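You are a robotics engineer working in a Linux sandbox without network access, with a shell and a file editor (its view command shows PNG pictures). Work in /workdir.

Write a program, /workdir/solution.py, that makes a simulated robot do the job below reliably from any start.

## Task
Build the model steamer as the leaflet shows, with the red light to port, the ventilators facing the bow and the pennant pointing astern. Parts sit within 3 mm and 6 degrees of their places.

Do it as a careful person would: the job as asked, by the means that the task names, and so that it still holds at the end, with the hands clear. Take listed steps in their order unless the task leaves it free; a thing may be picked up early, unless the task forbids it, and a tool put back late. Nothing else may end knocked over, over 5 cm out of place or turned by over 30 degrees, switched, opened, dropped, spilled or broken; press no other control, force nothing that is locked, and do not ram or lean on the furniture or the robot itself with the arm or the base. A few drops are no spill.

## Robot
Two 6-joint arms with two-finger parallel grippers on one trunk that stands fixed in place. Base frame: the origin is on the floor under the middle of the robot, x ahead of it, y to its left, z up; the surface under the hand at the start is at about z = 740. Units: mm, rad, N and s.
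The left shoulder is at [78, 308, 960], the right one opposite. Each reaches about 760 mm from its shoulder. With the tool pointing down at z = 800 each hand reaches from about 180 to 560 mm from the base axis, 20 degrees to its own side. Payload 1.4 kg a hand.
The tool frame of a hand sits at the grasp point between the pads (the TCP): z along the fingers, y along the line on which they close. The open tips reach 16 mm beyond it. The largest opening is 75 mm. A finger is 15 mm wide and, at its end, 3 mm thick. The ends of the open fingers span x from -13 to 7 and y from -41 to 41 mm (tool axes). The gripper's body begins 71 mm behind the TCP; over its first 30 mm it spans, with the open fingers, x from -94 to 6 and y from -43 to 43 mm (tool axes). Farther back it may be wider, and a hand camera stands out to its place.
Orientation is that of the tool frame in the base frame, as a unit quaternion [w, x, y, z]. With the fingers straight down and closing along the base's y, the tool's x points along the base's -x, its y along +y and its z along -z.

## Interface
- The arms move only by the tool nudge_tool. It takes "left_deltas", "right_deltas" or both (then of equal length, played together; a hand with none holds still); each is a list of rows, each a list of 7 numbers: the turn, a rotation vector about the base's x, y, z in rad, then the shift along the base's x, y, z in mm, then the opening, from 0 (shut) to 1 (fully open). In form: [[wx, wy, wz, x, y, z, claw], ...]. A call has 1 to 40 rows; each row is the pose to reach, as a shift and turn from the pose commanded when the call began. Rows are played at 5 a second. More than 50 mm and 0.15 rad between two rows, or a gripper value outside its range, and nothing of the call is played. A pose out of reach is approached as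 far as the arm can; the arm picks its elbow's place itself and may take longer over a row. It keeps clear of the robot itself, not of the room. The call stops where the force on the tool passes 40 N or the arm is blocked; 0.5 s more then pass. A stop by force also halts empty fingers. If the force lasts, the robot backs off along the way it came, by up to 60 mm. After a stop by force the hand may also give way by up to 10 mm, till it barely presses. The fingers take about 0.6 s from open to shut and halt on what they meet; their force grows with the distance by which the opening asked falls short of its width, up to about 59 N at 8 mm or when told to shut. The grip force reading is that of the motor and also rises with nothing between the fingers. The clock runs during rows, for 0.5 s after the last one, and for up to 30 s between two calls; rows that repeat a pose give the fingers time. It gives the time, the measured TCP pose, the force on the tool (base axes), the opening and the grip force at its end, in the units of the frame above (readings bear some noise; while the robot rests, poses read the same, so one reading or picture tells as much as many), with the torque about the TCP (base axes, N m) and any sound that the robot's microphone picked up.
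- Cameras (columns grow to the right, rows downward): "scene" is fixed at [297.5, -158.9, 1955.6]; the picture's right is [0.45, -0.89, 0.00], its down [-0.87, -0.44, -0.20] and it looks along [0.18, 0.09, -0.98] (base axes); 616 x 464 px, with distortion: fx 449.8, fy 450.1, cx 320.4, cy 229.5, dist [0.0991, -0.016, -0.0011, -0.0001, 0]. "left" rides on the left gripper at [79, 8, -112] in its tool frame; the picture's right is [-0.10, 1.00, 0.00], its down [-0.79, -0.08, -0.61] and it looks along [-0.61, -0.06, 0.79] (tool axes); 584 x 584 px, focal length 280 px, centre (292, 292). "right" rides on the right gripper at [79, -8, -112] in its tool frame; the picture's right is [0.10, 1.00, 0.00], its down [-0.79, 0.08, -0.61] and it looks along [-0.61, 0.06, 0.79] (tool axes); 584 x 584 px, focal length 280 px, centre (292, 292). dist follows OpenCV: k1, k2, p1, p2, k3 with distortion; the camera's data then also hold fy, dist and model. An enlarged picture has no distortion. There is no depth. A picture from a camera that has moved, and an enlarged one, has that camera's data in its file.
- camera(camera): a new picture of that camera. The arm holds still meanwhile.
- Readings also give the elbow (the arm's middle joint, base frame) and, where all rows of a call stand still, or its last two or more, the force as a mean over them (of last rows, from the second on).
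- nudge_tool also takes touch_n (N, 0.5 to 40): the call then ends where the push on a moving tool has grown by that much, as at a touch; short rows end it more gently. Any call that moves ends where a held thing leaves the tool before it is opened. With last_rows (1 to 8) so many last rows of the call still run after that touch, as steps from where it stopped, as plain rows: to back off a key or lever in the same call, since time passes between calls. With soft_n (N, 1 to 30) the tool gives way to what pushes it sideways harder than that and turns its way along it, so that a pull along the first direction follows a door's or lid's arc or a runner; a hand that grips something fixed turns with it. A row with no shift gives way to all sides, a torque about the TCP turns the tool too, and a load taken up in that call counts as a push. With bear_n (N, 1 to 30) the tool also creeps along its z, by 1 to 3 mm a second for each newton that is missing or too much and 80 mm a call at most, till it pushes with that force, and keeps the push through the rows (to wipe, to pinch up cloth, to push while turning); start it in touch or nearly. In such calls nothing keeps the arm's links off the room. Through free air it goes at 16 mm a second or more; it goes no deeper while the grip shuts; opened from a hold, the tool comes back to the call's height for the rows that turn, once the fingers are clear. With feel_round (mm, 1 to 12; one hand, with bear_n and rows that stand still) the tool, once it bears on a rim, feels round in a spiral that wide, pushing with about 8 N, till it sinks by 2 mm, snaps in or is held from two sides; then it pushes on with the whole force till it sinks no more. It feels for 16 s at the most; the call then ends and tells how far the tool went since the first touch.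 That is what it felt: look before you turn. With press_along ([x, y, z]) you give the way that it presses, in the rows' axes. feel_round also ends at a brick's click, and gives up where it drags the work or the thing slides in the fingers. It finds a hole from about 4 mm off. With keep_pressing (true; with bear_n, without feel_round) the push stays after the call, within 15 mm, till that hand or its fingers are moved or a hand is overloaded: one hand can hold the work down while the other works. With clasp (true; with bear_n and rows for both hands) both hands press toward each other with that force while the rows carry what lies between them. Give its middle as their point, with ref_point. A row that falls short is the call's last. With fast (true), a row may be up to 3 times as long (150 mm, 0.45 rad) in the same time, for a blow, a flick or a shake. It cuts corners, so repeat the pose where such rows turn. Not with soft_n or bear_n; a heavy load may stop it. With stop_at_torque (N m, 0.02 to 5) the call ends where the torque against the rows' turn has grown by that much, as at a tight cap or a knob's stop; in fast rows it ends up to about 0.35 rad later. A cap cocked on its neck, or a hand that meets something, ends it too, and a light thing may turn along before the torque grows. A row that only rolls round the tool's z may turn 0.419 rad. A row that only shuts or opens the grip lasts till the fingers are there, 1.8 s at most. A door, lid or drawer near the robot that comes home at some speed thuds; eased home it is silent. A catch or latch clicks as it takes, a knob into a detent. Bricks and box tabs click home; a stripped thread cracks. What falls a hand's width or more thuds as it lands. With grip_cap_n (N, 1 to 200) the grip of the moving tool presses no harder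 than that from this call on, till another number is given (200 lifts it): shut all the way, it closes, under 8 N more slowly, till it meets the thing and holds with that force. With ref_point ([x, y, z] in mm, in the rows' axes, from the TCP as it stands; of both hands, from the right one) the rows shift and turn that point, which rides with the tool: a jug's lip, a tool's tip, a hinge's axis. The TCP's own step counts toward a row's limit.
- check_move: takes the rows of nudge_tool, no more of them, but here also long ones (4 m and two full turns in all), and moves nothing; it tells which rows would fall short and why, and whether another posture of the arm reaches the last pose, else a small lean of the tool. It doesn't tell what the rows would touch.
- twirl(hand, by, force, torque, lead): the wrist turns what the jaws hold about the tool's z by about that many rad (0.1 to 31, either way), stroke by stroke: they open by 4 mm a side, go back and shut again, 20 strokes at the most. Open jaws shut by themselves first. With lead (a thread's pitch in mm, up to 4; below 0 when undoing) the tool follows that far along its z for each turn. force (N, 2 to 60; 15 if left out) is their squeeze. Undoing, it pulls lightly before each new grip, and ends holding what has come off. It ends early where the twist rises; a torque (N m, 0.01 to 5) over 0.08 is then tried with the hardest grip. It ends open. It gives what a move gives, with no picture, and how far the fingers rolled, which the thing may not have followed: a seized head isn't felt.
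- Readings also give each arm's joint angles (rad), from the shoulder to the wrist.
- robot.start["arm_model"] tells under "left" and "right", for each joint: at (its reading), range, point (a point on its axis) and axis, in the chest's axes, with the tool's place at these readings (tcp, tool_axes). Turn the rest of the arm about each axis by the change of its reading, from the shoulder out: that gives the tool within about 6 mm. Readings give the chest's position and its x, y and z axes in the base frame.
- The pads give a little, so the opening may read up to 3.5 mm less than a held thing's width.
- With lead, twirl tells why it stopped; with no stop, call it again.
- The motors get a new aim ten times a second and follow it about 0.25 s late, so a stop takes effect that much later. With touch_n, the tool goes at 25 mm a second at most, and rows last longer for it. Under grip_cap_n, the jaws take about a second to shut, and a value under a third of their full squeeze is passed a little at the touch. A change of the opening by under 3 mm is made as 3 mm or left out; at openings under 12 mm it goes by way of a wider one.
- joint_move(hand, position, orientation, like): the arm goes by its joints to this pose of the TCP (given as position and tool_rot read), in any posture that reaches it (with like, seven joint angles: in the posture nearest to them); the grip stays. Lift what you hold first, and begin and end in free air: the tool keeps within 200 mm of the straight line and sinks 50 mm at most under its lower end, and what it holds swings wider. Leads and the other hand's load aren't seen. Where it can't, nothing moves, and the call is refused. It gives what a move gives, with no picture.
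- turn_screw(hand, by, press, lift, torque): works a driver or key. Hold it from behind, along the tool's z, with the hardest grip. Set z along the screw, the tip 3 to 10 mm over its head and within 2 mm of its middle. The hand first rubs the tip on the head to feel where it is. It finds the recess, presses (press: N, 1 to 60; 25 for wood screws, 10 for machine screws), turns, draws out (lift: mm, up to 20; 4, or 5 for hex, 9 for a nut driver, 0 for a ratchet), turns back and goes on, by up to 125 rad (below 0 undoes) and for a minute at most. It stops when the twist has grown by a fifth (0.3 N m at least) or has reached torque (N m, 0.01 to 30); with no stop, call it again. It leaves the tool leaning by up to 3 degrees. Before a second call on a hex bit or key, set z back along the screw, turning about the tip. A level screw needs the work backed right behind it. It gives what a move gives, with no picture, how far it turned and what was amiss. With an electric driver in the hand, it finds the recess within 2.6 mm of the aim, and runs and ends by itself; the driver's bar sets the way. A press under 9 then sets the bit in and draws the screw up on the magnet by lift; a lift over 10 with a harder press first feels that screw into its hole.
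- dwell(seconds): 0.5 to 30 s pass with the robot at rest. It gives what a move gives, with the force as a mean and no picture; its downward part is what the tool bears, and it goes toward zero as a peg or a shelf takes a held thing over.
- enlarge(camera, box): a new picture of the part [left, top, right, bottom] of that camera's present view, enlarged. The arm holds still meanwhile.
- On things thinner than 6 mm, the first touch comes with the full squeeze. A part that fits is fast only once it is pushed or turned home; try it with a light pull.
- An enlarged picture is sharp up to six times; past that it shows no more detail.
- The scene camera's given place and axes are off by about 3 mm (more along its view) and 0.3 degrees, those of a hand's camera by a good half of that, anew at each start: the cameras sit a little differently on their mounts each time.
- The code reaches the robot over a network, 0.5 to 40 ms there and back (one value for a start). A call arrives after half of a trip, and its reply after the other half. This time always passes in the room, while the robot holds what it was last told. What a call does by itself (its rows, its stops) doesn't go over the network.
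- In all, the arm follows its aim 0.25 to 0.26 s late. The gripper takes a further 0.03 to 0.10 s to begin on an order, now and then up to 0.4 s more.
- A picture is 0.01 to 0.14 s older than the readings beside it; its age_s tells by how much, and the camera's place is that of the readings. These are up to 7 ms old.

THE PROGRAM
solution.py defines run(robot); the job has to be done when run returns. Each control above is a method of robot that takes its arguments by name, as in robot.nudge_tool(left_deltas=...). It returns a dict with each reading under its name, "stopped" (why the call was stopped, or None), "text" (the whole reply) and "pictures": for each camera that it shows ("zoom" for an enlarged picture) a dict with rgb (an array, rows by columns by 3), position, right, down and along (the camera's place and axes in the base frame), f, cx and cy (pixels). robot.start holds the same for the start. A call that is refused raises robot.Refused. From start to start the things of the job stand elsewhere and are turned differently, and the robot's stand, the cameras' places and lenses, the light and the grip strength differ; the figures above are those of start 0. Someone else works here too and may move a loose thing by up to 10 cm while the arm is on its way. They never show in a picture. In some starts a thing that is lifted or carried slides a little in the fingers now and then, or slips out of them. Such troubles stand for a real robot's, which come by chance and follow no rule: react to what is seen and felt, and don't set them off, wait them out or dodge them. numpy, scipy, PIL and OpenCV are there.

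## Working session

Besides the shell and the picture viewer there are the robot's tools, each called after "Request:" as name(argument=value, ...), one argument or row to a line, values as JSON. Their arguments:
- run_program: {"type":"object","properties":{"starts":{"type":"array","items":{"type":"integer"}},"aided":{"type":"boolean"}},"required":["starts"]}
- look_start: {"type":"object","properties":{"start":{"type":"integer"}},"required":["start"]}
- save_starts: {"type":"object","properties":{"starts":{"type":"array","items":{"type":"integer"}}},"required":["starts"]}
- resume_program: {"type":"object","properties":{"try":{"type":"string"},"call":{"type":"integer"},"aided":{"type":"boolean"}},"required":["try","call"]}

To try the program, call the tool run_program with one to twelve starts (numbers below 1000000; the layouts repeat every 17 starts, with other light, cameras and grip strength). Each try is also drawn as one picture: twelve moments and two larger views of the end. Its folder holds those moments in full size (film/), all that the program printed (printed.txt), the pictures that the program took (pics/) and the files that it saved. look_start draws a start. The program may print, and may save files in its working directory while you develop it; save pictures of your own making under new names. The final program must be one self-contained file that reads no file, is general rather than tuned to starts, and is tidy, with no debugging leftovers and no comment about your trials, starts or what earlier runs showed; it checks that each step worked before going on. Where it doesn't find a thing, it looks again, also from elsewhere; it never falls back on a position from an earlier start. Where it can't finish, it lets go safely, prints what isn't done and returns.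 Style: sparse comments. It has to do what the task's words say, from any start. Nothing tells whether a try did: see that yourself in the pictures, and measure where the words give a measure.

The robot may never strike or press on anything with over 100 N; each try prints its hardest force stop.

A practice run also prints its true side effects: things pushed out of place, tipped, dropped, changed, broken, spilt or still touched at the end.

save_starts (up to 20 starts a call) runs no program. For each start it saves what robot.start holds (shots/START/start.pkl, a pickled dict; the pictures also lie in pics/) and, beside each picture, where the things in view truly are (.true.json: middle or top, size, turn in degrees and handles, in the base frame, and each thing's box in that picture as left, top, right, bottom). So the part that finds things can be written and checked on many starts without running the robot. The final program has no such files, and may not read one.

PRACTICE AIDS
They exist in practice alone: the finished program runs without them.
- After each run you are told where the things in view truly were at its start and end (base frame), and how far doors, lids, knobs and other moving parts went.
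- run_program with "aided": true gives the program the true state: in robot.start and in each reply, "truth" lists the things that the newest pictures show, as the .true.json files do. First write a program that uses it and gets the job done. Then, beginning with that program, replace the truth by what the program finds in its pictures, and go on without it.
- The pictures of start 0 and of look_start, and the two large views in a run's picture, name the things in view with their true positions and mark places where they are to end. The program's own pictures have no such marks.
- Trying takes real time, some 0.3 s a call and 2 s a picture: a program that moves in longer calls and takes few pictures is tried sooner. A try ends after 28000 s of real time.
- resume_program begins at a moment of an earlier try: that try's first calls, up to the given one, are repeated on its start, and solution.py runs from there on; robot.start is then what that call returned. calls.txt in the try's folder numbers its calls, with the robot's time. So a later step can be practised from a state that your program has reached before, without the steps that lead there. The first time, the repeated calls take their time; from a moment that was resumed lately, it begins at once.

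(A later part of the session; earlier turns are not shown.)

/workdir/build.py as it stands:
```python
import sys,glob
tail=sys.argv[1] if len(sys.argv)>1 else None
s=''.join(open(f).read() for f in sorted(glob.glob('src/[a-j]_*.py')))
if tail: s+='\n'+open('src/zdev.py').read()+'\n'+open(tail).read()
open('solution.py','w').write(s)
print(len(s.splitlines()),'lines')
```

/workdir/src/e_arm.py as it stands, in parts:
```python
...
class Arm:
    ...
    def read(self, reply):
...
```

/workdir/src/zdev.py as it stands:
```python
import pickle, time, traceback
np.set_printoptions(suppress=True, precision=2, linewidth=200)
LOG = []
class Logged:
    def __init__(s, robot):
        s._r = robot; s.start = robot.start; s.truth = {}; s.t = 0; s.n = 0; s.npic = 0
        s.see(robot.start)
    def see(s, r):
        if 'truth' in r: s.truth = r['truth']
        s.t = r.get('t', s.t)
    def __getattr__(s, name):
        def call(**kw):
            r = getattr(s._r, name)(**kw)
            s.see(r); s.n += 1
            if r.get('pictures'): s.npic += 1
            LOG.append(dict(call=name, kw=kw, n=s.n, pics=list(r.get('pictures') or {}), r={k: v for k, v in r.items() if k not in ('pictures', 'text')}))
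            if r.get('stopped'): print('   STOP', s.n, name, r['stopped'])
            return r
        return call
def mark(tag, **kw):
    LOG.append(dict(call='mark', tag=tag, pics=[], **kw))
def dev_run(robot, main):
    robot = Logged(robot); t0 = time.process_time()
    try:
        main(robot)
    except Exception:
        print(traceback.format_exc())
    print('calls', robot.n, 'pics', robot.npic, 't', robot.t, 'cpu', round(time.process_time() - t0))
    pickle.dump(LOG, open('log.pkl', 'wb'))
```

Request:
run_program(
  starts=[0,1,2,3,4,5,6,7,8],
  aided=true,
)

```text
start 0: the program ran to its end; ended at 51 s after 40 calls; force stops 0; side effects: none; picture: runs/010_start0/film.png
truly, at the start (base frame, mm): long saloon middle [384.0, 247.0, 764.0], turned 47.0 degrees; boat deck middle [440.0, -360.0, 768.0], turned -90.0 degrees; wheelhouse middle [539.0, 388.0, 759.0], turned 3.0 degrees; stern cabin middle [466.0, 117.0, 761.0], turned 74.0 degrees; funnel middle [626.0, 358.0, 774.0], turned -105.0 degrees; brass binnacle middle [561.0, 220.0, 760.0], turned 176.0 degrees; capstan middle [641.0, 214.0, 759.0], turned 83.0 degrees; red side light middle [640.0, -380.0, 759.0], turned -72.0 degrees; cowl ventilator middle [534.0, -374.0, 772.0], turned -53.0 degrees; lifeboat middle [396.0, 19.0, 761.0], turned -101.0 degrees; hatch cover middle [353.0, 111.0, 758.0], turned 10.0 degrees; green side light middle [545.0, -484.0, 749.0], turned 107.0 degrees; cowl ventilator middle [531.0, -442.0, 772.0], turned 147.0 degrees; lifeboat middle [408.0, -158.0, 761.0], turned -180.0 degrees; hatch cover middle [368.0, -57.0, 758.0], turned -83.0 degrees; foremast middle [340.0, -310.0, 826.0], turned -90.0 degrees
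truly, at the end (base frame, mm): long saloon middle [384.0, 247.0, 764.0], turned 47.0 degrees; boat deck middle [440.0, -360.0, 768.0], turned -90.0 degrees; wheelhouse middle [539.0, 388.0, 759.0], turned 3.0 degrees; stern cabin middle [466.0, 117.0, 761.0], turned 74.0 degrees; funnel middle [626.0, 358.0, 774.0], turned -105.0 degrees; brass binnacle middle [561.0, 220.0, 760.0], turned 176.0 degrees; capstan middle [641.0, 214.0, 759.0], turned 83.0 degrees; red side light middle [640.0, -380.0, 759.0], turned -72.0 degrees; cowl ventilator middle [534.0, -374.0, 772.0], turned -53.0 degrees; lifeboat middle [396.0, 19.0, 761.0], turned -101.0 degrees; hatch cover middle [353.0, 111.0, 758.0], turned 10.0 degrees; green side light middle [545.0, -484.0, 749.0], turned 107.0 degrees; cowl ventilator middle [531.0, -442.0, 772.0], turned 147.0 degrees; lifeboat middle [408.0, -158.0, 761.0], turned -180.0 degrees; hatch cover middle [368.0, -57.0, 758.0], turned -83.0 degrees; foremast middle [340.0, -310.0, 826.0], turned -90.0 degrees
left [-33.53  17.46  75.69  65.62  -0.39  -1.08] [ 384.48   85.82 1012.46] landing [ 0.11 -0.24  0.4  -0.02  0.11 -0.02]
left [ 0.29 13.04 82.06 73.9  -0.22 -1.24] [ 391.56  300.73 1005.36] landing [-0.17  0.24  0.03 -0.51 -0.08  0.2 ]
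left [-2.97 24.19 76.87 47.47 -0.52 -0.89] [521.77 278.38 977.74] landing [ 0.08 -0.08 -0.09  0.55 -0.31 -0.01]
left [-40.06  31.16  67.57  43.23 -17.84 -22.55] [478.26  -6.11 988.86] landing [ 0.13 -0.37  0.13  0.16  0.45  0.17]
right [14.87 25.02 61.33 82.6   0.2   1.14] [ 418.15 -205.74 1025.12] landing [-0.28 -0.83  1.39 -0.47 -0.39 -0.55]
right [-23.49  21.82  70.29  76.84   0.21   1.17] [ 394.95 -445.13 1005.98] landing [ 0.1  -0.02  0.31 -0.04  0.33  0.59]
right [-12.31  28.02  71.16  49.32   0.52   0.9 ] [ 527.12 -403.48  977.69] landing [-0.06 -0.03 -0.08  0.37  0.03 -0.09]
right [27.09 15.57 89.77 37.12 18.74 23.84] [ 480.01 -125.11  984.56] landing [ 0.03  0.82 -0.72  0.3  -0.36 -0.28]
calls 40 pics 26 t 51.2 cpu 3

start 1: the program ran to its end; ended at 50 s after 40 calls; force stops 0; side effects: none; picture: runs/010_start1/film.png
truly, at the start (base frame, mm): long saloon middle [360.0, 255.0, 764.0], turned -90.0 degrees; boat deck middle [440.0, -310.0, 768.0], turned -90.0 degrees; wheelhouse middle [400.0, 397.0, 759.0], turned -159.0 degrees; stern cabin middle [445.0, 235.0, 761.0], turned -90.0 degrees; funnel middle [633.0, 397.0, 774.0], turned -130.0 degrees; brass binnacle middle [319.0, 86.0, 760.0], turned 112.0 degrees; capstan middle [466.0, 167.0, 759.0], turned -66.0 degrees; red side light middle [446.0, -136.0, 759.0], turned 146.0 degrees; cowl ventilator middle [587.0, -303.0, 772.0], turned 96.0 degrees; lifeboat middle [380.0, 133.0, 761.0], turned -52.0 degrees; hatch cover middle [468.0, -82.0, 758.0], turned -69.0 degrees; green side light middle [565.0, -456.0, 749.0], turned 94.0 degrees; cowl ventilator middle [597.0, -373.0, 772.0], turned 1.0 degrees; lifeboat middle [380.0, 40.0, 761.0], turned 102.0 degrees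; hatch cover middle [324.0, -94.0, 758.0], turned -39.0 degrees; foremast middle [340.0, -260.0, 826.0], turned -90.0 degrees
truly, at the end (base frame, mm): long saloon middle [360.0, 255.0, 764.0], turned -90.0 degrees; boat deck middle [440.0, -310.0, 768.0], turned -90.0 degrees; wheelhouse middle [400.0, 397.0, 759.0], turned -159.0 degrees; stern cabin middle [445.0, 235.0, 761.0], turned -90.0 degrees; funnel middle [633.0, 397.0, 774.0], turned -130.0 degrees; brass binnacle middle [319.0, 86.0, 760.0], turned 112.0 degrees; capstan middle [466.0, 167.0, 759.0], turned -66.0 degrees; red side light middle [446.0, -136.0, 759.0], turned 146.0 degrees; cowl ventilator middle [587.0, -303.0, 772.0], turned 96.0 degrees; lifeboat middle [380.0, 133.0, 761.0], turned -52.0 degrees; hatch cover middle [468.0, -82.0, 758.0], turned -69.0 degrees; green side light middle [565.0, -456.0, 749.0], turned 94.0 degrees; cowl ventilator middle [597.0, -373.0, 772.0], turned 1.0 degrees; lifeboat middle [380.0, 40.0, 761.0], turned 102.0 degrees; hatch cover middle [324.0, -94.0, 758.0], turned -39.0 degrees; foremast middle [340.0, -260.0, 826.0], turned -90.0 degrees
left [-28.36  11.62  83.26  63.94  -0.42  -1.17] [ 380.48  127.6  1011.9 ] landing [ 0.09 -0.38  0.63 -0.3   0.19  0.25]
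left [ 7.96 14.05 80.86 74.09 -0.22 -1.23] [ 390.92  346.78 1005.85] landing [-0.02 -0.14  0.33 -0.43 -0.39 -0.29]
left [ 1.87 24.25 76.87 47.41 -0.52 -0.9 ] [522.09 316.55 979.25] landing [ 0.04 -0.39  0.02  0.45 -0.1  -0.  ]
left [-36.39  25.04  76.87  40.21 -18.13 -22.97] [477.77  36.06 987.89] landing [ 0.1  -0.24  0.04  0.12  0.35  0.18]
right [21.41  6.19 89.51 63.15  0.45  1.24] [ 376.77 -176.65 1010.57] landing [-0.21  0.15  0.36 -0.06 -0.27  0.01]
right [-16.79  17.34  76.43  75.21   0.21   1.17] [ 392.59 -399.86 1007.72] landing [ 0.16 -0.36  0.35 -0.28  0.21 -0.26]
right [-7.66 25.62 74.75 48.16  0.5   0.87] [ 523.19 -363.85  978.24] landing [-0.17 -0.39  0.36  0.24 -0.17  0.22]
right [31.52 19.18 85.   38.13 18.47 23.46] [476.5  -86.8  982.14] landing [-0.04  0.34  0.31  0.12 -0.17 -0.12]
calls 40 pics 26 t 50.2 cpu 3

start 2: the program ran to its end; ended at 52 s after 40 calls; force stops 0; side effects: none; picture: runs/010_start2/film.png
truly, at the start (base frame, mm): long saloon middle [360.0, 255.0, 764.0], turned -90.0 degrees; boat deck middle [452.0, -382.0, 768.0], turned -83.0 degrees; wheelhouse middle [475.0, 325.0, 769.0], turned 153.0 degrees; stern cabin middle [449.0, -104.0, 761.0], turned 73.0 degrees; funnel middle [631.0, 337.0, 784.0], turned -50.0 degrees; capstan middle [551.0, 234.0, 759.0], turned 46.0 degrees; red side light middle [591.0, -283.0, 759.0], turned -145.0 degrees; cowl ventilator middle [537.0, -305.0, 772.0], turned 180.0 degrees; lifeboat middle [366.0, -102.0, 761.0], turned 63.0 degrees; hatch cover middle [441.0, -205.0, 758.0], turned 72.0 degrees; green side light middle [337.0, -483.0, 749.0], turned -36.0 degrees; cowl ventilator middle [581.0, -361.0, 772.0], turned 97.0 degrees; lifeboat middle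 [355.0, 0.0, 761.0], turned -90.0 degrees; hatch cover middle [380.0, 113.0, 758.0], turned -59.0 degrees; foremast middle [340.0, -260.0, 826.0], turned -90.0 degrees; mainmast middle [340.0, -310.0, 822.0], turned -90.0 degrees
truly, at the end (base frame, mm): long saloon middle [360.0, 255.0, 764.0], turned -90.0 degrees; boat deck middle [452.0, -382.0, 768.0], turned -83.0 degrees; wheelhouse middle [475.0, 325.0, 769.0], turned 153.0 degrees; stern cabin middle [449.0, -104.0, 761.0], turned 73.0 degrees; funnel middle [631.0, 337.0, 784.0], turned -50.0 degrees; brass binnacle middle [634.0, 246.0, 760.0], turned 108.0 degrees; capstan middle [551.0, 234.0, 759.0], turned 46.0 degrees; red side light middle [591.0, -283.0, 759.0], turned -145.0 degrees; cowl ventilator middle [537.0, -305.0, 772.0], turned 180.0 degrees; lifeboat middle [366.0, -102.0, 761.0], turned 63.0 degrees; hatch cover middle [441.0, -205.0, 758.0], turned 72.0 degrees; green side light middle [337.0, -483.0, 749.0], turned -36.0 degrees; cowl ventilator middle [581.0, -361.0, 772.0], turned 97.0 degrees; lifeboat middle [355.0, 0.0, 761.0], turned -90.0 degrees; hatch cover middle [380.0, 113.0, 758.0], turned -59.0 degrees; foremast middle [340.0, -260.0, 826.0], turned -90.0 degrees
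left [-28.36  11.64  83.24  63.93  -0.42  -1.16] [ 382.04  128.43 1012.52] landing [ 0.26 -0.05  0.05  0.05  0.03  0.07]
left [ 7.97 14.07 80.85 74.08 -0.22 -1.22] [ 390.5   346.05 1005.42] landing [-0.15 -0.08  0.34 -0.27 -0.32  0.05]
left [ 1.88 24.28 76.83 47.42 -0.51 -0.89] [521.79 317.66 976.73] landing [ 0.2  -0.15  0.13  0.45  0.01  0.11]
left [-36.38  25.06  76.84  40.21 -18.12 -22.95] [479.07  34.6  988.55] landing [-0.02 -0.12 -0.11 -0.21  0.19  0.29]
right [21.38  6.09 89.59 63.17  0.44  1.2 ] [ 377.79 -175.83 1014.57] landing [-0.09  0.04 -0.3   0.07 -0.22 -0.  ]
right [-16.82  17.24  76.51  75.22   0.2    1.13] [ 392.9  -400.47 1007.53] landing [ 0.17 -0.05  0.04 -0.16  0.32 -0.31]
right [-7.69 25.5  74.9  48.11  0.49  0.85] [ 521.67 -363.03  978.48] landing [-0.03 -0.77  0.89 -0.02 -0.09  0.05]
right [31.53 19.07 85.17 38.09 18.47 23.46] [476.79 -87.46 981.73] landing [-0.17  0.41  0.31 -0.01 -0.31 -0.27]
calls 40 pics 26 t 51.8 cpu 2

start 3: the program ran to its end; ended at 51 s after 40 calls; force stops 0; side effects: none; picture: runs/010_start3/film.png
truly, at the start (base frame, mm): long saloon middle [380.0, 228.0, 764.0], turned -139.0 degrees; boat deck middle [440.0, -360.0, 768.0], turned -90.0 degrees; wheelhouse middle [442.0, 353.0, 759.0], turned -57.0 degrees; stern cabin middle [489.0, 112.0, 761.0], turned -95.0 degrees; funnel middle [679.0, 335.0, 774.0], turned 44.0 degrees; brass binnacle middle [559.0, 191.0, 760.0], turned 164.0 degrees; capstan middle [641.0, 201.0, 759.0], turned 93.0 degrees; red side light middle [431.0, -225.0, 759.0], turned 151.0 degrees; cowl ventilator middle [564.0, -414.0, 772.0], turned 40.0 degrees; lifeboat middle [321.0, -164.0, 761.0], turned -34.0 degrees; hatch cover middle [480.0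, -176.0, 758.0], turned -145.0 degrees; green side light middle [591.0, -448.0, 759.0], turned -92.0 degrees; cowl ventilator middle [521.0, -433.0, 772.0], turned -164.0 degrees; lifeboat middle [378.0, -36.0, 761.0], turned 160.0 degrees; hatch cover middle [397.0, -162.0, 758.0], turned -71.0 degrees; foremast middle [340.0, -310.0, 826.0], turned -90.0 degrees
truly, at the end (base frame, mm): long saloon middle [380.0, 228.0, 764.0], turned -139.0 degrees; boat deck middle [440.0, -360.0, 768.0], turned -90.0 degrees; wheelhouse middle [442.0, 353.0, 759.0], turned -57.0 degrees; stern cabin middle [489.0, 112.0, 761.0], turned -95.0 degrees; funnel middle [679.0, 335.0, 774.0], turned 44.0 degrees; capstan middle [641.0, 201.0, 759.0], turned 93.0 degrees; red side light middle [431.0, -225.0, 759.0], turned 151.0 degrees; cowl ventilator middle [564.0, -414.0, 772.0], turned 40.0 degrees; lifeboat middle [321.0, -164.0, 761.0], turned -34.0 degrees; hatch cover middle [480.0, -176.0, 758.0], turned -145.0 degrees; green side light middle [591.0, -448.0, 759.0], turned -92.0 degrees; cowl ventilator middle [521.0, -433.0, 772.0], turned -164.0 degrees; lifeboat middle [378.0, -36.0, 761.0], turned 160.0 degrees; hatch cover middle [397.0, -162.0, 758.0], turned -71.0 degrees; foremast middle [340.0, -310.0, 826.0], turned -90.0 degrees; mainmast middle [340.0, -360.0, 822.0], turned -90.0 degrees
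left [-33.53  17.52  75.58  65.67  -0.39  -1.08] [ 384.4    85.19 1012.25] landing [-0.04 -0.19  0.42 -0.04 -0.    0.17]
left [ 0.29 13.1  81.96 73.94 -0.22 -1.24] [ 389.89  300.77 1004.63] landing [-0.1   0.25  0.22 -0.21  0.02  0.05]
left [-2.97 24.23 76.76 47.54 -0.52 -0.89] [520.86 277.87 977.97] landing [ 0.1  -0.44  0.45  0.26 -0.03  0.09]
left [-40.06  31.19  67.46  43.3  -17.83 -22.54] [478.63  -6.92 987.85] landing [-0.01 -0.12  0.01  0.1   0.21  0.38]
right [14.94 25.23 60.97 82.74  0.21  1.22] [ 421.74 -203.38 1027.46] landing [-0.1  -0.27  0.06 -0.17 -0.11  0.11]
right [-23.42  22.01  69.98  76.96   0.22   1.24] [ 395.06 -445.97 1005.32] landing [-0.07  0.02  0.45 -0.08  0.08 -0.55]
right [-12.24  28.18  70.83  49.5    0.55   0.96] [ 525.87 -403.82  974.26] landing [-0.19 -0.12  0.81 -0.03  0.11  0.14]
right [27.11 15.72 89.46 37.29 18.75 23.87] [ 479.06 -126.02  983.45] landing [-0.01  0.61 -0.16  0.21 -0.24 -0.16]
calls 40 pics 26 t 50.6 cpu 3

start 4: the program ran to its end; ended at 50 s after 40 calls; force stops 0; side effects: none; picture: runs/010_start4/film.png
truly, at the start (base frame, mm): long saloon middle [360.0, 305.0, 764.0], turned -90.0 degrees; boat deck middle [450.0, -322.0, 768.0], turned 91.0 degrees; wheelhouse middle [504.0, 503.0, 759.0], turned -85.0 degrees; stern cabin middle [440.0, 261.0, 761.0], turned -88.0 degrees; funnel middle [747.0, 427.0, 774.0], turned -156.0 degrees; brass binnacle middle [429.0, 301.0, 760.0], turned 106.0 degrees; capstan middle [560.0, 300.0, 759.0], turned 39.0 degrees; red side light middle [402.0, -150.0, 759.0], turned 20.0 degrees; cowl ventilator middle [562.0, -233.0, 772.0], turned -170.0 degrees; lifeboat middle [336.0, 158.0, 761.0], turned -102.0 degrees; hatch cover middle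 [459.0, -59.0, 758.0], turned -71.0 degrees; green side light middle [549.0, -431.0, 749.0], turned -3.0 degrees; cowl ventilator middle [556.0, -338.0, 772.0], turned -31.0 degrees; lifeboat middle [391.0, 153.0, 761.0], turned 81.0 degrees; hatch cover middle [361.0, 20.0, 758.0], turned 128.0 degrees; foremast middle [340.0, -210.0, 826.0], turned -90.0 degrees
truly, at the end (base frame, mm): long saloon middle [360.0, 305.0, 764.0], turned -90.0 degrees; boat deck middle [450.0, -322.0, 768.0], turned 91.0 degrees; wheelhouse middle [504.0, 503.0, 759.0], turned -85.0 degrees; stern cabin middle [440.0, 261.0, 761.0], turned -88.0 degrees; funnel middle [747.0, 427.0, 774.0], turned -156.0 degrees; brass binnacle middle [429.0, 301.0, 760.0], turned 106.0 degrees; capstan middle [560.0, 300.0, 759.0], turned 39.0 degrees; red side light middle [402.0, -150.0, 759.0], turned 20.0 degrees; cowl ventilator middle [562.0, -233.0, 772.0], turned -170.0 degrees; lifeboat middle [336.0, 158.0, 761.0], turned -102.0 degrees; hatch cover middle [459.0, -59.0, 758.0], turned -71.0 degrees; green side light middle [549.0, -431.0, 749.0], turned -3.0 degrees; lifeboat middle [391.0, 153.0, 761.0], turned 81.0 degrees; hatch cover middle [361.0, 20.0, 758.0], turned 128.0 degrees; foremast middle [340.0, -210.0, 826.0], turned -90.0 degrees; mainmast middle [340.0, -260.0, 822.0], turned -90.0 degrees
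left [-22.59   7.08  88.53  63.24  -0.44  -1.2 ] [ 377.65  169.23 1012.98] landing [ 0.13 -0.11  0.12  0.21 -0.02  0.13]
left [15.39 16.74 77.27 74.96 -0.2  -1.15] [ 392.7   391.34 1006.39] landing [-0.    0.04  0.08 -0.01 -0.08 -0.18]
left [ 6.73 25.4  75.07 48.05 -0.49 -0.86] [525.4  356.76 978.89] landing [ 0.06 -0.08 -0.19  0.24 -0.21 -0.09]
left [-32.31  20.12  83.71  38.44 -18.38 -23.33] [477.11  77.84 982.5 ] landing [-0.01  0.26  0.42 -0.13  0.25  0.12]
right [27.47 10.56 84.35 63.91  0.5   1.38] [ 377.94 -134.88 1013.48] landing [ 0.04 -0.32  0.35  0.16 -0.11 -0.4 ]
right [-9.27 14.44 80.16 74.39  0.25  1.42] [ 392.63 -353.53 1007.54] landing [ 0.07  0.14 -0.21 -0.17  0.13  0.44]
right [-2.67 24.29 76.64 47.61  0.6   1.04] [ 521.96 -323.35  979.32] landing [-0.09 -0.37  0.15  0.31  0.04 -0.01]
right [35.8  24.01 78.21 39.99 18.3  23.21] [476.95 -44.48 984.98] landing [-0.13  0.04  0.27  0.08 -0.13 -0.22]
calls 40 pics 26 t 49.7 cpu 3

start 5: the program ran to its end; ended at 50 s after 40 calls; force stops 0; side effects: none; picture: runs/010_start5/film.png
truly, at the start (base frame, mm): long saloon middle [360.0, 305.0, 764.0], turned -90.0 degrees; boat deck middle [435.0, -289.0, 768.0], turned 74.0 degrees; wheelhouse middle [448.0, 443.0, 759.0], turned -63.0 degrees; stern cabin middle [486.0, 214.0, 761.0], turned -174.0 degrees; funnel middle [735.0, 339.0, 774.0], turned -31.0 degrees; brass binnacle middle [424.0, 240.0, 760.0], turned -28.0 degrees; capstan middle [637.0, 275.0, 759.0], turned 49.0 degrees; red side light middle [463.0, -149.0, 759.0], turned -122.0 degrees; cowl ventilator middle [547.0, -277.0, 772.0], turned -36.0 degrees; lifeboat middle [387.0, 131.0, 761.0], turned 135.0 degrees; hatch cover middle [427.0, -67.0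, 758.0], turned 139.0 degrees; green side light middle [668.0, -407.0, 749.0], turned 66.0 degrees; cowl ventilator middle [604.0, -336.0, 772.0], turned -148.0 degrees; lifeboat middle [361.0, 0.0, 761.0], turned 173.0 degrees; hatch cover middle [614.0, -241.0, 758.0], turned -149.0 degrees; foremast middle [340.0, -210.0, 826.0], turned -90.0 degrees
truly, at the end (base frame, mm): long saloon middle [360.0, 305.0, 764.0], turned -90.0 degrees; boat deck middle [435.0, -289.0, 768.0], turned 74.0 degrees; wheelhouse middle [448.0, 443.0, 759.0], turned -63.0 degrees; funnel middle [735.0, 339.0, 774.0], turned -31.0 degrees; capstan middle [637.0, 275.0, 759.0], turned 49.0 degrees; red side light middle [463.0, -149.0, 759.0], turned -122.0 degrees; cowl ventilator middle [547.0, -277.0, 772.0], turned -36.0 degrees; hatch cover middle [427.0, -67.0, 758.0], turned 139.0 degrees; green side light middle [668.0, -407.0, 749.0], turned 66.0 degrees; cowl ventilator middle [604.0, -336.0, 772.0], turned -148.0 degrees; lifeboat middle [361.0, 0.0, 761.0], turned 173.0 degrees; hatch cover middle [614.0, -241.0, 758.0], turned -149.0 degrees; foremast middle [340.0, -210.0, 826.0], turned -90.0 degrees; mainmast middle [340.0, -260.0, 822.0], turned -90.0 degrees; flagstaff middle [340.0, -327.0, 790.0], turned 90.0 degrees
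left [-22.73   7.06  88.65  63.14  -0.48  -1.33] [ 379.    168.04 1013.87] landing [ 0.09  0.37 -0.75  0.65 -0.23 -0.06]
left [15.26 16.7  77.42 74.86 -0.22 -1.27] [ 391.29  390.92 1006.5 ] landing [ 0.11 -0.64  0.85 -0.49  0.1   0.59]
left [ 6.63 25.41 75.16 47.95 -0.55 -0.95] [522.65 356.42 978.23] landing [ 0.23 -0.65  0.65  0.09 -0.02 -0.14]
left [-32.41  20.24  83.64  38.41 -18.44 -23.41] [477.59  78.61 981.32] landing [0.13 0.37 0.38 0.01 0.14 0.29]
right [27.15 10.69 84.14 63.99  0.39  1.08] [ 381.28 -136.15 1012.94] landing [-0.14  0.2  -0.12  0.23 -0.21 -0.29]
right [-9.58 14.58 79.95 74.46  0.2   1.11] [ 392.48 -357.73 1006.86] landing [-0.13  0.49 -0.47  0.13  0.43  0.24]
right [-2.94 24.4  76.39 47.73  0.47  0.82] [ 521.68 -323.79  978.44] landing [ 0.01 -0.33  0.29  0.37 -0.19 -0.01]
right [35.54 23.86 78.33 39.94 18.14 22.99] [474.93 -46.74 988.91] landing [-0.02 -0.79  0.78  0.14 -0.25 -0.28]
calls 40 pics 26 t 50.2 cpu 3

start 6: the program ran to its end; ended at 51 s after 40 calls; force stops 0; side effects: none; picture: runs/010_start6/film.png
truly, at the start (base frame, mm): long saloon middle [360.0, 205.0, 764.0], turned -90.0 degrees; boat deck middle [440.0, -360.0, 768.0], turned -90.0 degrees; wheelhouse middle [479.0, 391.0, 759.0], turned 136.0 degrees; stern cabin middle [386.0, 29.0, 761.0], turned 32.0 degrees; funnel middle [736.0, 257.0, 774.0], turned 17.0 degrees; brass binnacle middle [563.0, 222.0, 760.0], turned 160.0 degrees; capstan middle [629.0, 193.0, 759.0], turned 142.0 degrees; red side light middle [616.0, -333.0, 759.0], turned 54.0 degrees; cowl ventilator middle [511.0, -340.0, 772.0], turned 92.0 degrees; lifeboat middle [462.0, 113.0, 761.0], turned -65.0 degrees; hatch cover middle [434.0, -163.0, 758.0],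 turned -95.0 degrees; green side light middle [692.0, -425.0, 749.0], turned -39.0 degrees; cowl ventilator middle [514.0, -408.0, 772.0], turned -37.0 degrees; lifeboat middle [363.0, -128.0, 761.0], turned -62.0 degrees; hatch cover middle [369.0, -214.0, 758.0], turned 32.0 degrees; foremast middle [340.0, -310.0, 826.0], turned -90.0 degrees
truly, at the end (base frame, mm): long saloon middle [360.0, 205.0, 764.0], turned -90.0 degrees; boat deck middle [440.0, -360.0, 768.0], turned -90.0 degrees; wheelhouse middle [479.0, 391.0, 759.0], turned 136.0 degrees; stern cabin middle [386.0, 29.0, 761.0], turned 32.0 degrees; funnel middle [736.0, 257.0, 774.0], turned 17.0 degrees; brass binnacle middle [563.0, 222.0, 760.0], turned 160.0 degrees; capstan middle [629.0, 193.0, 759.0], turned 142.0 degrees; red side light middle [616.0, -333.0, 759.0], turned 54.0 degrees; cowl ventilator middle [511.0, -340.0, 772.0], turned 92.0 degrees; lifeboat middle [462.0, 113.0, 761.0], turned -65.0 degrees; hatch cover middle [434.0, -163.0, 758.0], turned -95.0 degrees; green side light middle [692.0, -425.0, 749.0], turned -39.0 degrees; cowl ventilator middle [514.0, -408.0, 772.0], turned -37.0 degrees; lifeboat middle [363.0, -128.0, 761.0], turned -62.0 degrees; hatch cover middle [369.0, -214.0, 758.0], turned 32.0 degrees; foremast middle [340.0, -310.0, 826.0], turned -90.0 degrees
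left [-33.55  17.56  75.54  65.67  -0.4   -1.1 ] [ 383.77   84.89 1013.48] landing [-0.09 -0.25  0.19  0.26 -0.01 -0.1 ]
left [ 0.28 13.14 81.94 73.92 -0.22 -1.25] [ 391.02  301.48 1005.05] landing [-0.09  0.53 -0.25  0.02 -0.28 -0.12]
left [-2.99 24.28 76.7  47.55 -0.52 -0.9 ] [522.55 277.32 977.86] landing [ 0.15 -0.29  0.32  0.01  0.23  0.08]
left [-40.06  31.25  67.37  43.33 -17.83 -22.54] [478.37  -5.31 988.01] landing [ 0.12 -0.46  0.5  -0.02  0.22  0.37]
right [14.98 25.35 60.75 82.84  0.22  1.25] [ 421.28 -203.8  1025.54] landing [-0.16 -0.33  0.65 -0.38 -0.23 -0.54]
right [-23.38  22.11  69.79  77.04   0.23   1.28] [ 397.16 -445.66 1006.32] landing [ 0.06  0.04  0.23 -0.23  0.33  0.43]
right [-12.21  28.26  70.64  49.6    0.57   0.99] [ 527.47 -402.69  976.91] landing [-0.09 -0.02  0.17  0.32 -0.08 -0.06]
right [27.13 15.8  89.29 37.39 18.76 23.88] [ 478.56 -125.42  985.37] landing [ 0.07  0.32 -0.07  0.22 -0.25 -0.15]
calls 40 pics 26 t 51.0 cpu 3

start 7: the program ran to its end; ended at 50 s after 40 calls; force stops 0; side effects: none; picture: runs/010_start7/film.png
truly, at the start (base frame, mm): long saloon middle [360.0, 205.0, 764.0], turned -90.0 degrees; boat deck middle [440.0, -360.0, 768.0], turned -90.0 degrees; wheelhouse middle [561.0, 315.0, 765.0], turned -60.0 degrees; stern cabin middle [365.0, 47.0, 761.0], turned 155.0 degrees; funnel middle [447.0, 368.0, 774.0], turned -19.0 degrees; brass binnacle middle [469.0, 113.0, 760.0], turned -38.0 degrees; capstan middle [426.0, 138.0, 759.0], turned -103.0 degrees; red side light middle [661.0, -383.0, 746.0], turned 92.0 degrees; cowl ventilator middle [588.0, -350.0, 772.0], turned -87.0 degrees; lifeboat middle [363.0, -239.0, 761.0], turned 4.0 degrees; hatch cover middle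 [452.0, -228.0, 758.0], turned 121.0 degrees; green side light middle [495.0, -545.0, 749.0], turned 53.0 degrees; cowl ventilator middle [537.0, -415.0, 772.0], turned -180.0 degrees; lifeboat middle [339.0, -161.0, 761.0], turned 157.0 degrees; hatch cover middle [451.0, -135.0, 758.0], turned -75.0 degrees; foremast middle [340.0, -310.0, 826.0], turned -90.0 degrees
truly, at the end (base frame, mm): long saloon middle [360.0, 205.0, 764.0], turned -90.0 degrees; boat deck middle [440.0, -360.0, 768.0], turned -90.0 degrees; wheelhouse middle [561.0, 315.0, 765.0], turned -60.0 degrees; stern cabin middle [365.0, 47.0, 761.0], turned 155.0 degrees; funnel middle [447.0, 368.0, 774.0], turned -19.0 degrees; brass binnacle middle [469.0, 113.0, 760.0], turned -38.0 degrees; capstan middle [426.0, 138.0, 759.0], turned -103.0 degrees; red side light middle [661.0, -383.0, 746.0], turned 92.0 degrees; cowl ventilator middle [588.0, -350.0, 772.0], turned -87.0 degrees; lifeboat middle [363.0, -239.0, 761.0], turned 4.0 degrees; hatch cover middle [452.0, -228.0, 758.0], turned 121.0 degrees; green side light middle [495.0, -545.0, 749.0], turned 53.0 degrees; cowl ventilator middle [537.0, -415.0, 772.0], turned -180.0 degrees; lifeboat middle [339.0, -161.0, 761.0], turned 157.0 degrees; hatch cover middle [451.0, -135.0, 758.0], turned -75.0 degrees; foremast middle [340.0, -310.0, 826.0], turned -90.0 degrees
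left [-33.6   17.4   75.84  65.54  -0.42  -1.15] [ 382.99   85.21 1013.57] landing [-0.09 -0.5   0.46  0.03 -0.06 -0.07]
left [ 0.22 12.98 82.19 73.83 -0.23 -1.31] [ 390.1   301.16 1005.07] landing [-0.01  0.28  0.01 -0.19 -0.18 -0.29]
left [-3.03 24.14 77.   47.39 -0.55 -0.95] [520.33 277.4  977.16] landing [ 0.12 -0.46  0.54  0.2   0.04  0.11]
left [-40.12  31.18  67.6   43.19 -17.87 -22.6 ] [478.59  -7.82 987.47] landing [-0.02  0.01 -0.22  0.21  0.16  0.1 ]
right [14.74 25.13 61.09 82.72  0.18  1.02] [ 421.82 -204.31 1026.37] landing [-0.04 -0.26  0.32 -0.4  -0.19 -0.13]
right [-23.62  21.92  70.09  76.94   0.18   1.04] [ 394.34 -446.76 1005.47] landing [ 0.04 -0.03  0.5  -0.14  0.4   0.16]
right [-12.42  28.08  70.99  49.44   0.46   0.8 ] [ 525.82 -403.9   976.76] landing [-0.12 -0.08  0.21  0.45 -0.17  0.01]
right [26.97 15.5  89.78 37.16 18.67 23.74] [ 477.26 -128.01  983.34] landing [-0.05  0.29  0.24  0.15 -0.41 -0.37]
calls 40 pics 26 t 49.6 cpu 3

start 8: the program ran to its end; ended at 49 s after 40 calls; force stops 0; side effects: none; picture: runs/010_start8/film.png
truly, at the start (base frame, mm): long saloon middle [410.0, 305.0, 764.0], turned -90.0 degrees; boat deck middle [490.0, -260.0, 768.0], turned -90.0 degrees; wheelhouse middle [480.0, 398.0, 769.0], turned -167.0 degrees; stern cabin middle [495.0, 285.0, 761.0], turned -90.0 degrees; funnel middle [596.0, 463.0, 774.0], turned 28.0 degrees; brass binnacle middle [727.0, 329.0, 747.0], turned 164.0 degrees; capstan middle [541.0, 206.0, 759.0], turned 54.0 degrees; red side light middle [350.0, -185.0, 746.0], turned 91.0 degrees; cowl ventilator middle [618.0, -233.0, 772.0], turned -25.0 degrees; lifeboat middle [366.0, -49.0, 761.0], turned -26.0 degrees; hatch cover middle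 [393.0, -142.0, 758.0], turned 105.0 degrees; green side light middle [588.0, -443.0, 749.0], turned 101.0 degrees; cowl ventilator middle [581.0, -341.0, 772.0], turned 118.0 degrees; lifeboat middle [489.0, -120.0, 761.0], turned -114.0 degrees; hatch cover middle [401.0, 25.0, 758.0], turned -132.0 degrees; foremast middle [390.0, -210.0, 826.0], turned -90.0 degrees
truly, at the end (base frame, mm): long saloon middle [410.0, 305.0, 764.0], turned -90.0 degrees; boat deck middle [490.0, -260.0, 768.0], turned -90.0 degrees; wheelhouse middle [480.0, 398.0, 769.0], turned -167.0 degrees; stern cabin middle [495.0, 285.0, 761.0], turned -90.0 degrees; funnel middle [596.0, 463.0, 774.0], turned 28.0 degrees; brass binnacle middle [727.0, 329.0, 747.0], turned 164.0 degrees; capstan middle [541.0, 206.0, 759.0], turned 54.0 degrees; red side light middle [350.0, -185.0, 746.0], turned 91.0 degrees; cowl ventilator middle [618.0, -233.0, 772.0], turned -25.0 degrees; lifeboat middle [366.0, -49.0, 761.0], turned -26.0 degrees; hatch cover middle [393.0, -142.0, 758.0], turned 105.0 degrees; green side light middle [588.0, -443.0, 749.0], turned 101.0 degrees; cowl ventilator middle [581.0, -341.0, 772.0], turned 118.0 degrees; lifeboat middle [489.0, -120.0, 761.0], turned -114.0 degrees; hatch cover middle [401.0, 25.0, 758.0], turned -132.0 degrees; foremast middle [390.0, -210.0, 826.0], turned -90.0 degrees
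left [-20.32  17.74  75.37  65.66  -0.39  -1.07] [ 425.88  164.67 1012.84] landing [-0.04 -0.21  0.24  0.08 -0.    0.11]
left [13.62 29.04 59.75 80.12 -0.18 -1.04] [ 441.77  392.56 1008.39] landing [ 0.03 -0.24 -0.02 -0.01 -0.1  -0.24]
left [ 6.22 39.   53.73 55.72 -0.45 -0.79] [572.88 358.13 978.44] landing [ 0.15 -0.34  0.18  0.39 -0.02  0.18]
left [-29.57  31.19  67.59  43.18 -17.84 -22.55] [527.24  73.49 982.23] landing [-0.03  0.69 -0.48  0.64  0.45  0.28]
right [24.52 21.22 70.5  67.03  0.35  0.96] [ 426.94 -131.5  1011.8 ] landing [ 0.1  -0.3   0.71 -0.21 -0.18  0.14]
right [-8.46 26.61 63.31 79.    0.17  0.98] [ 441.33 -357.61 1007.45] landing [ 0.   -0.01 -0.04 -0.32  0.34 -0.17]
right [-2.73 37.64 55.91 54.9   0.42  0.73] [ 573.16 -326.41  978.77] landing [-0.15 -0.04 -0.24  0.27 -0.05 -0.08]
right [32.68 35.19 61.17 45.49 17.66 22.29] [527.29 -42.12 982.13] landing [-0.23  0.6  -0.29  0.5  -0.57 -0.29]
calls 40 pics 26 t 49.3 cpu 3
```

```bash
cd /workdir && python3 - <<'E'
s=open('src/zdev.py').read()
s=s.replace("LOG = []\n","LOG = []\nsay = print\n_NOTES = open('notes.txt', 'w')\ndef print(*a):\n    say(*a, file=_NOTES, flush=True)\n")
s=s.replace("print(traceback.format_exc())","say(traceback.format_exc()[-700:]); print(traceback.format_exc())").replace("    print('calls'","    say('calls'")
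open('src/zdev.py','w').write(s)
E
python3 build.py x1.py && python3 fake.py 9 10 11 12 13 14 15
```

```text
1114 lines
calls 40 pics 26 t 45.4 cpu 2
calls 40 pics 26 t 46.4 cpu 2
calls 40 pics 26 t 46.8 cpu 2
calls 40 pics 26 t 45.800000000000004 cpu 2
calls 40 pics 26 t 45.00000000000001 cpu 2
calls 40 pics 26 t 44.6 cpu 2
calls 40 pics 26 t 46.4 cpu 2
```

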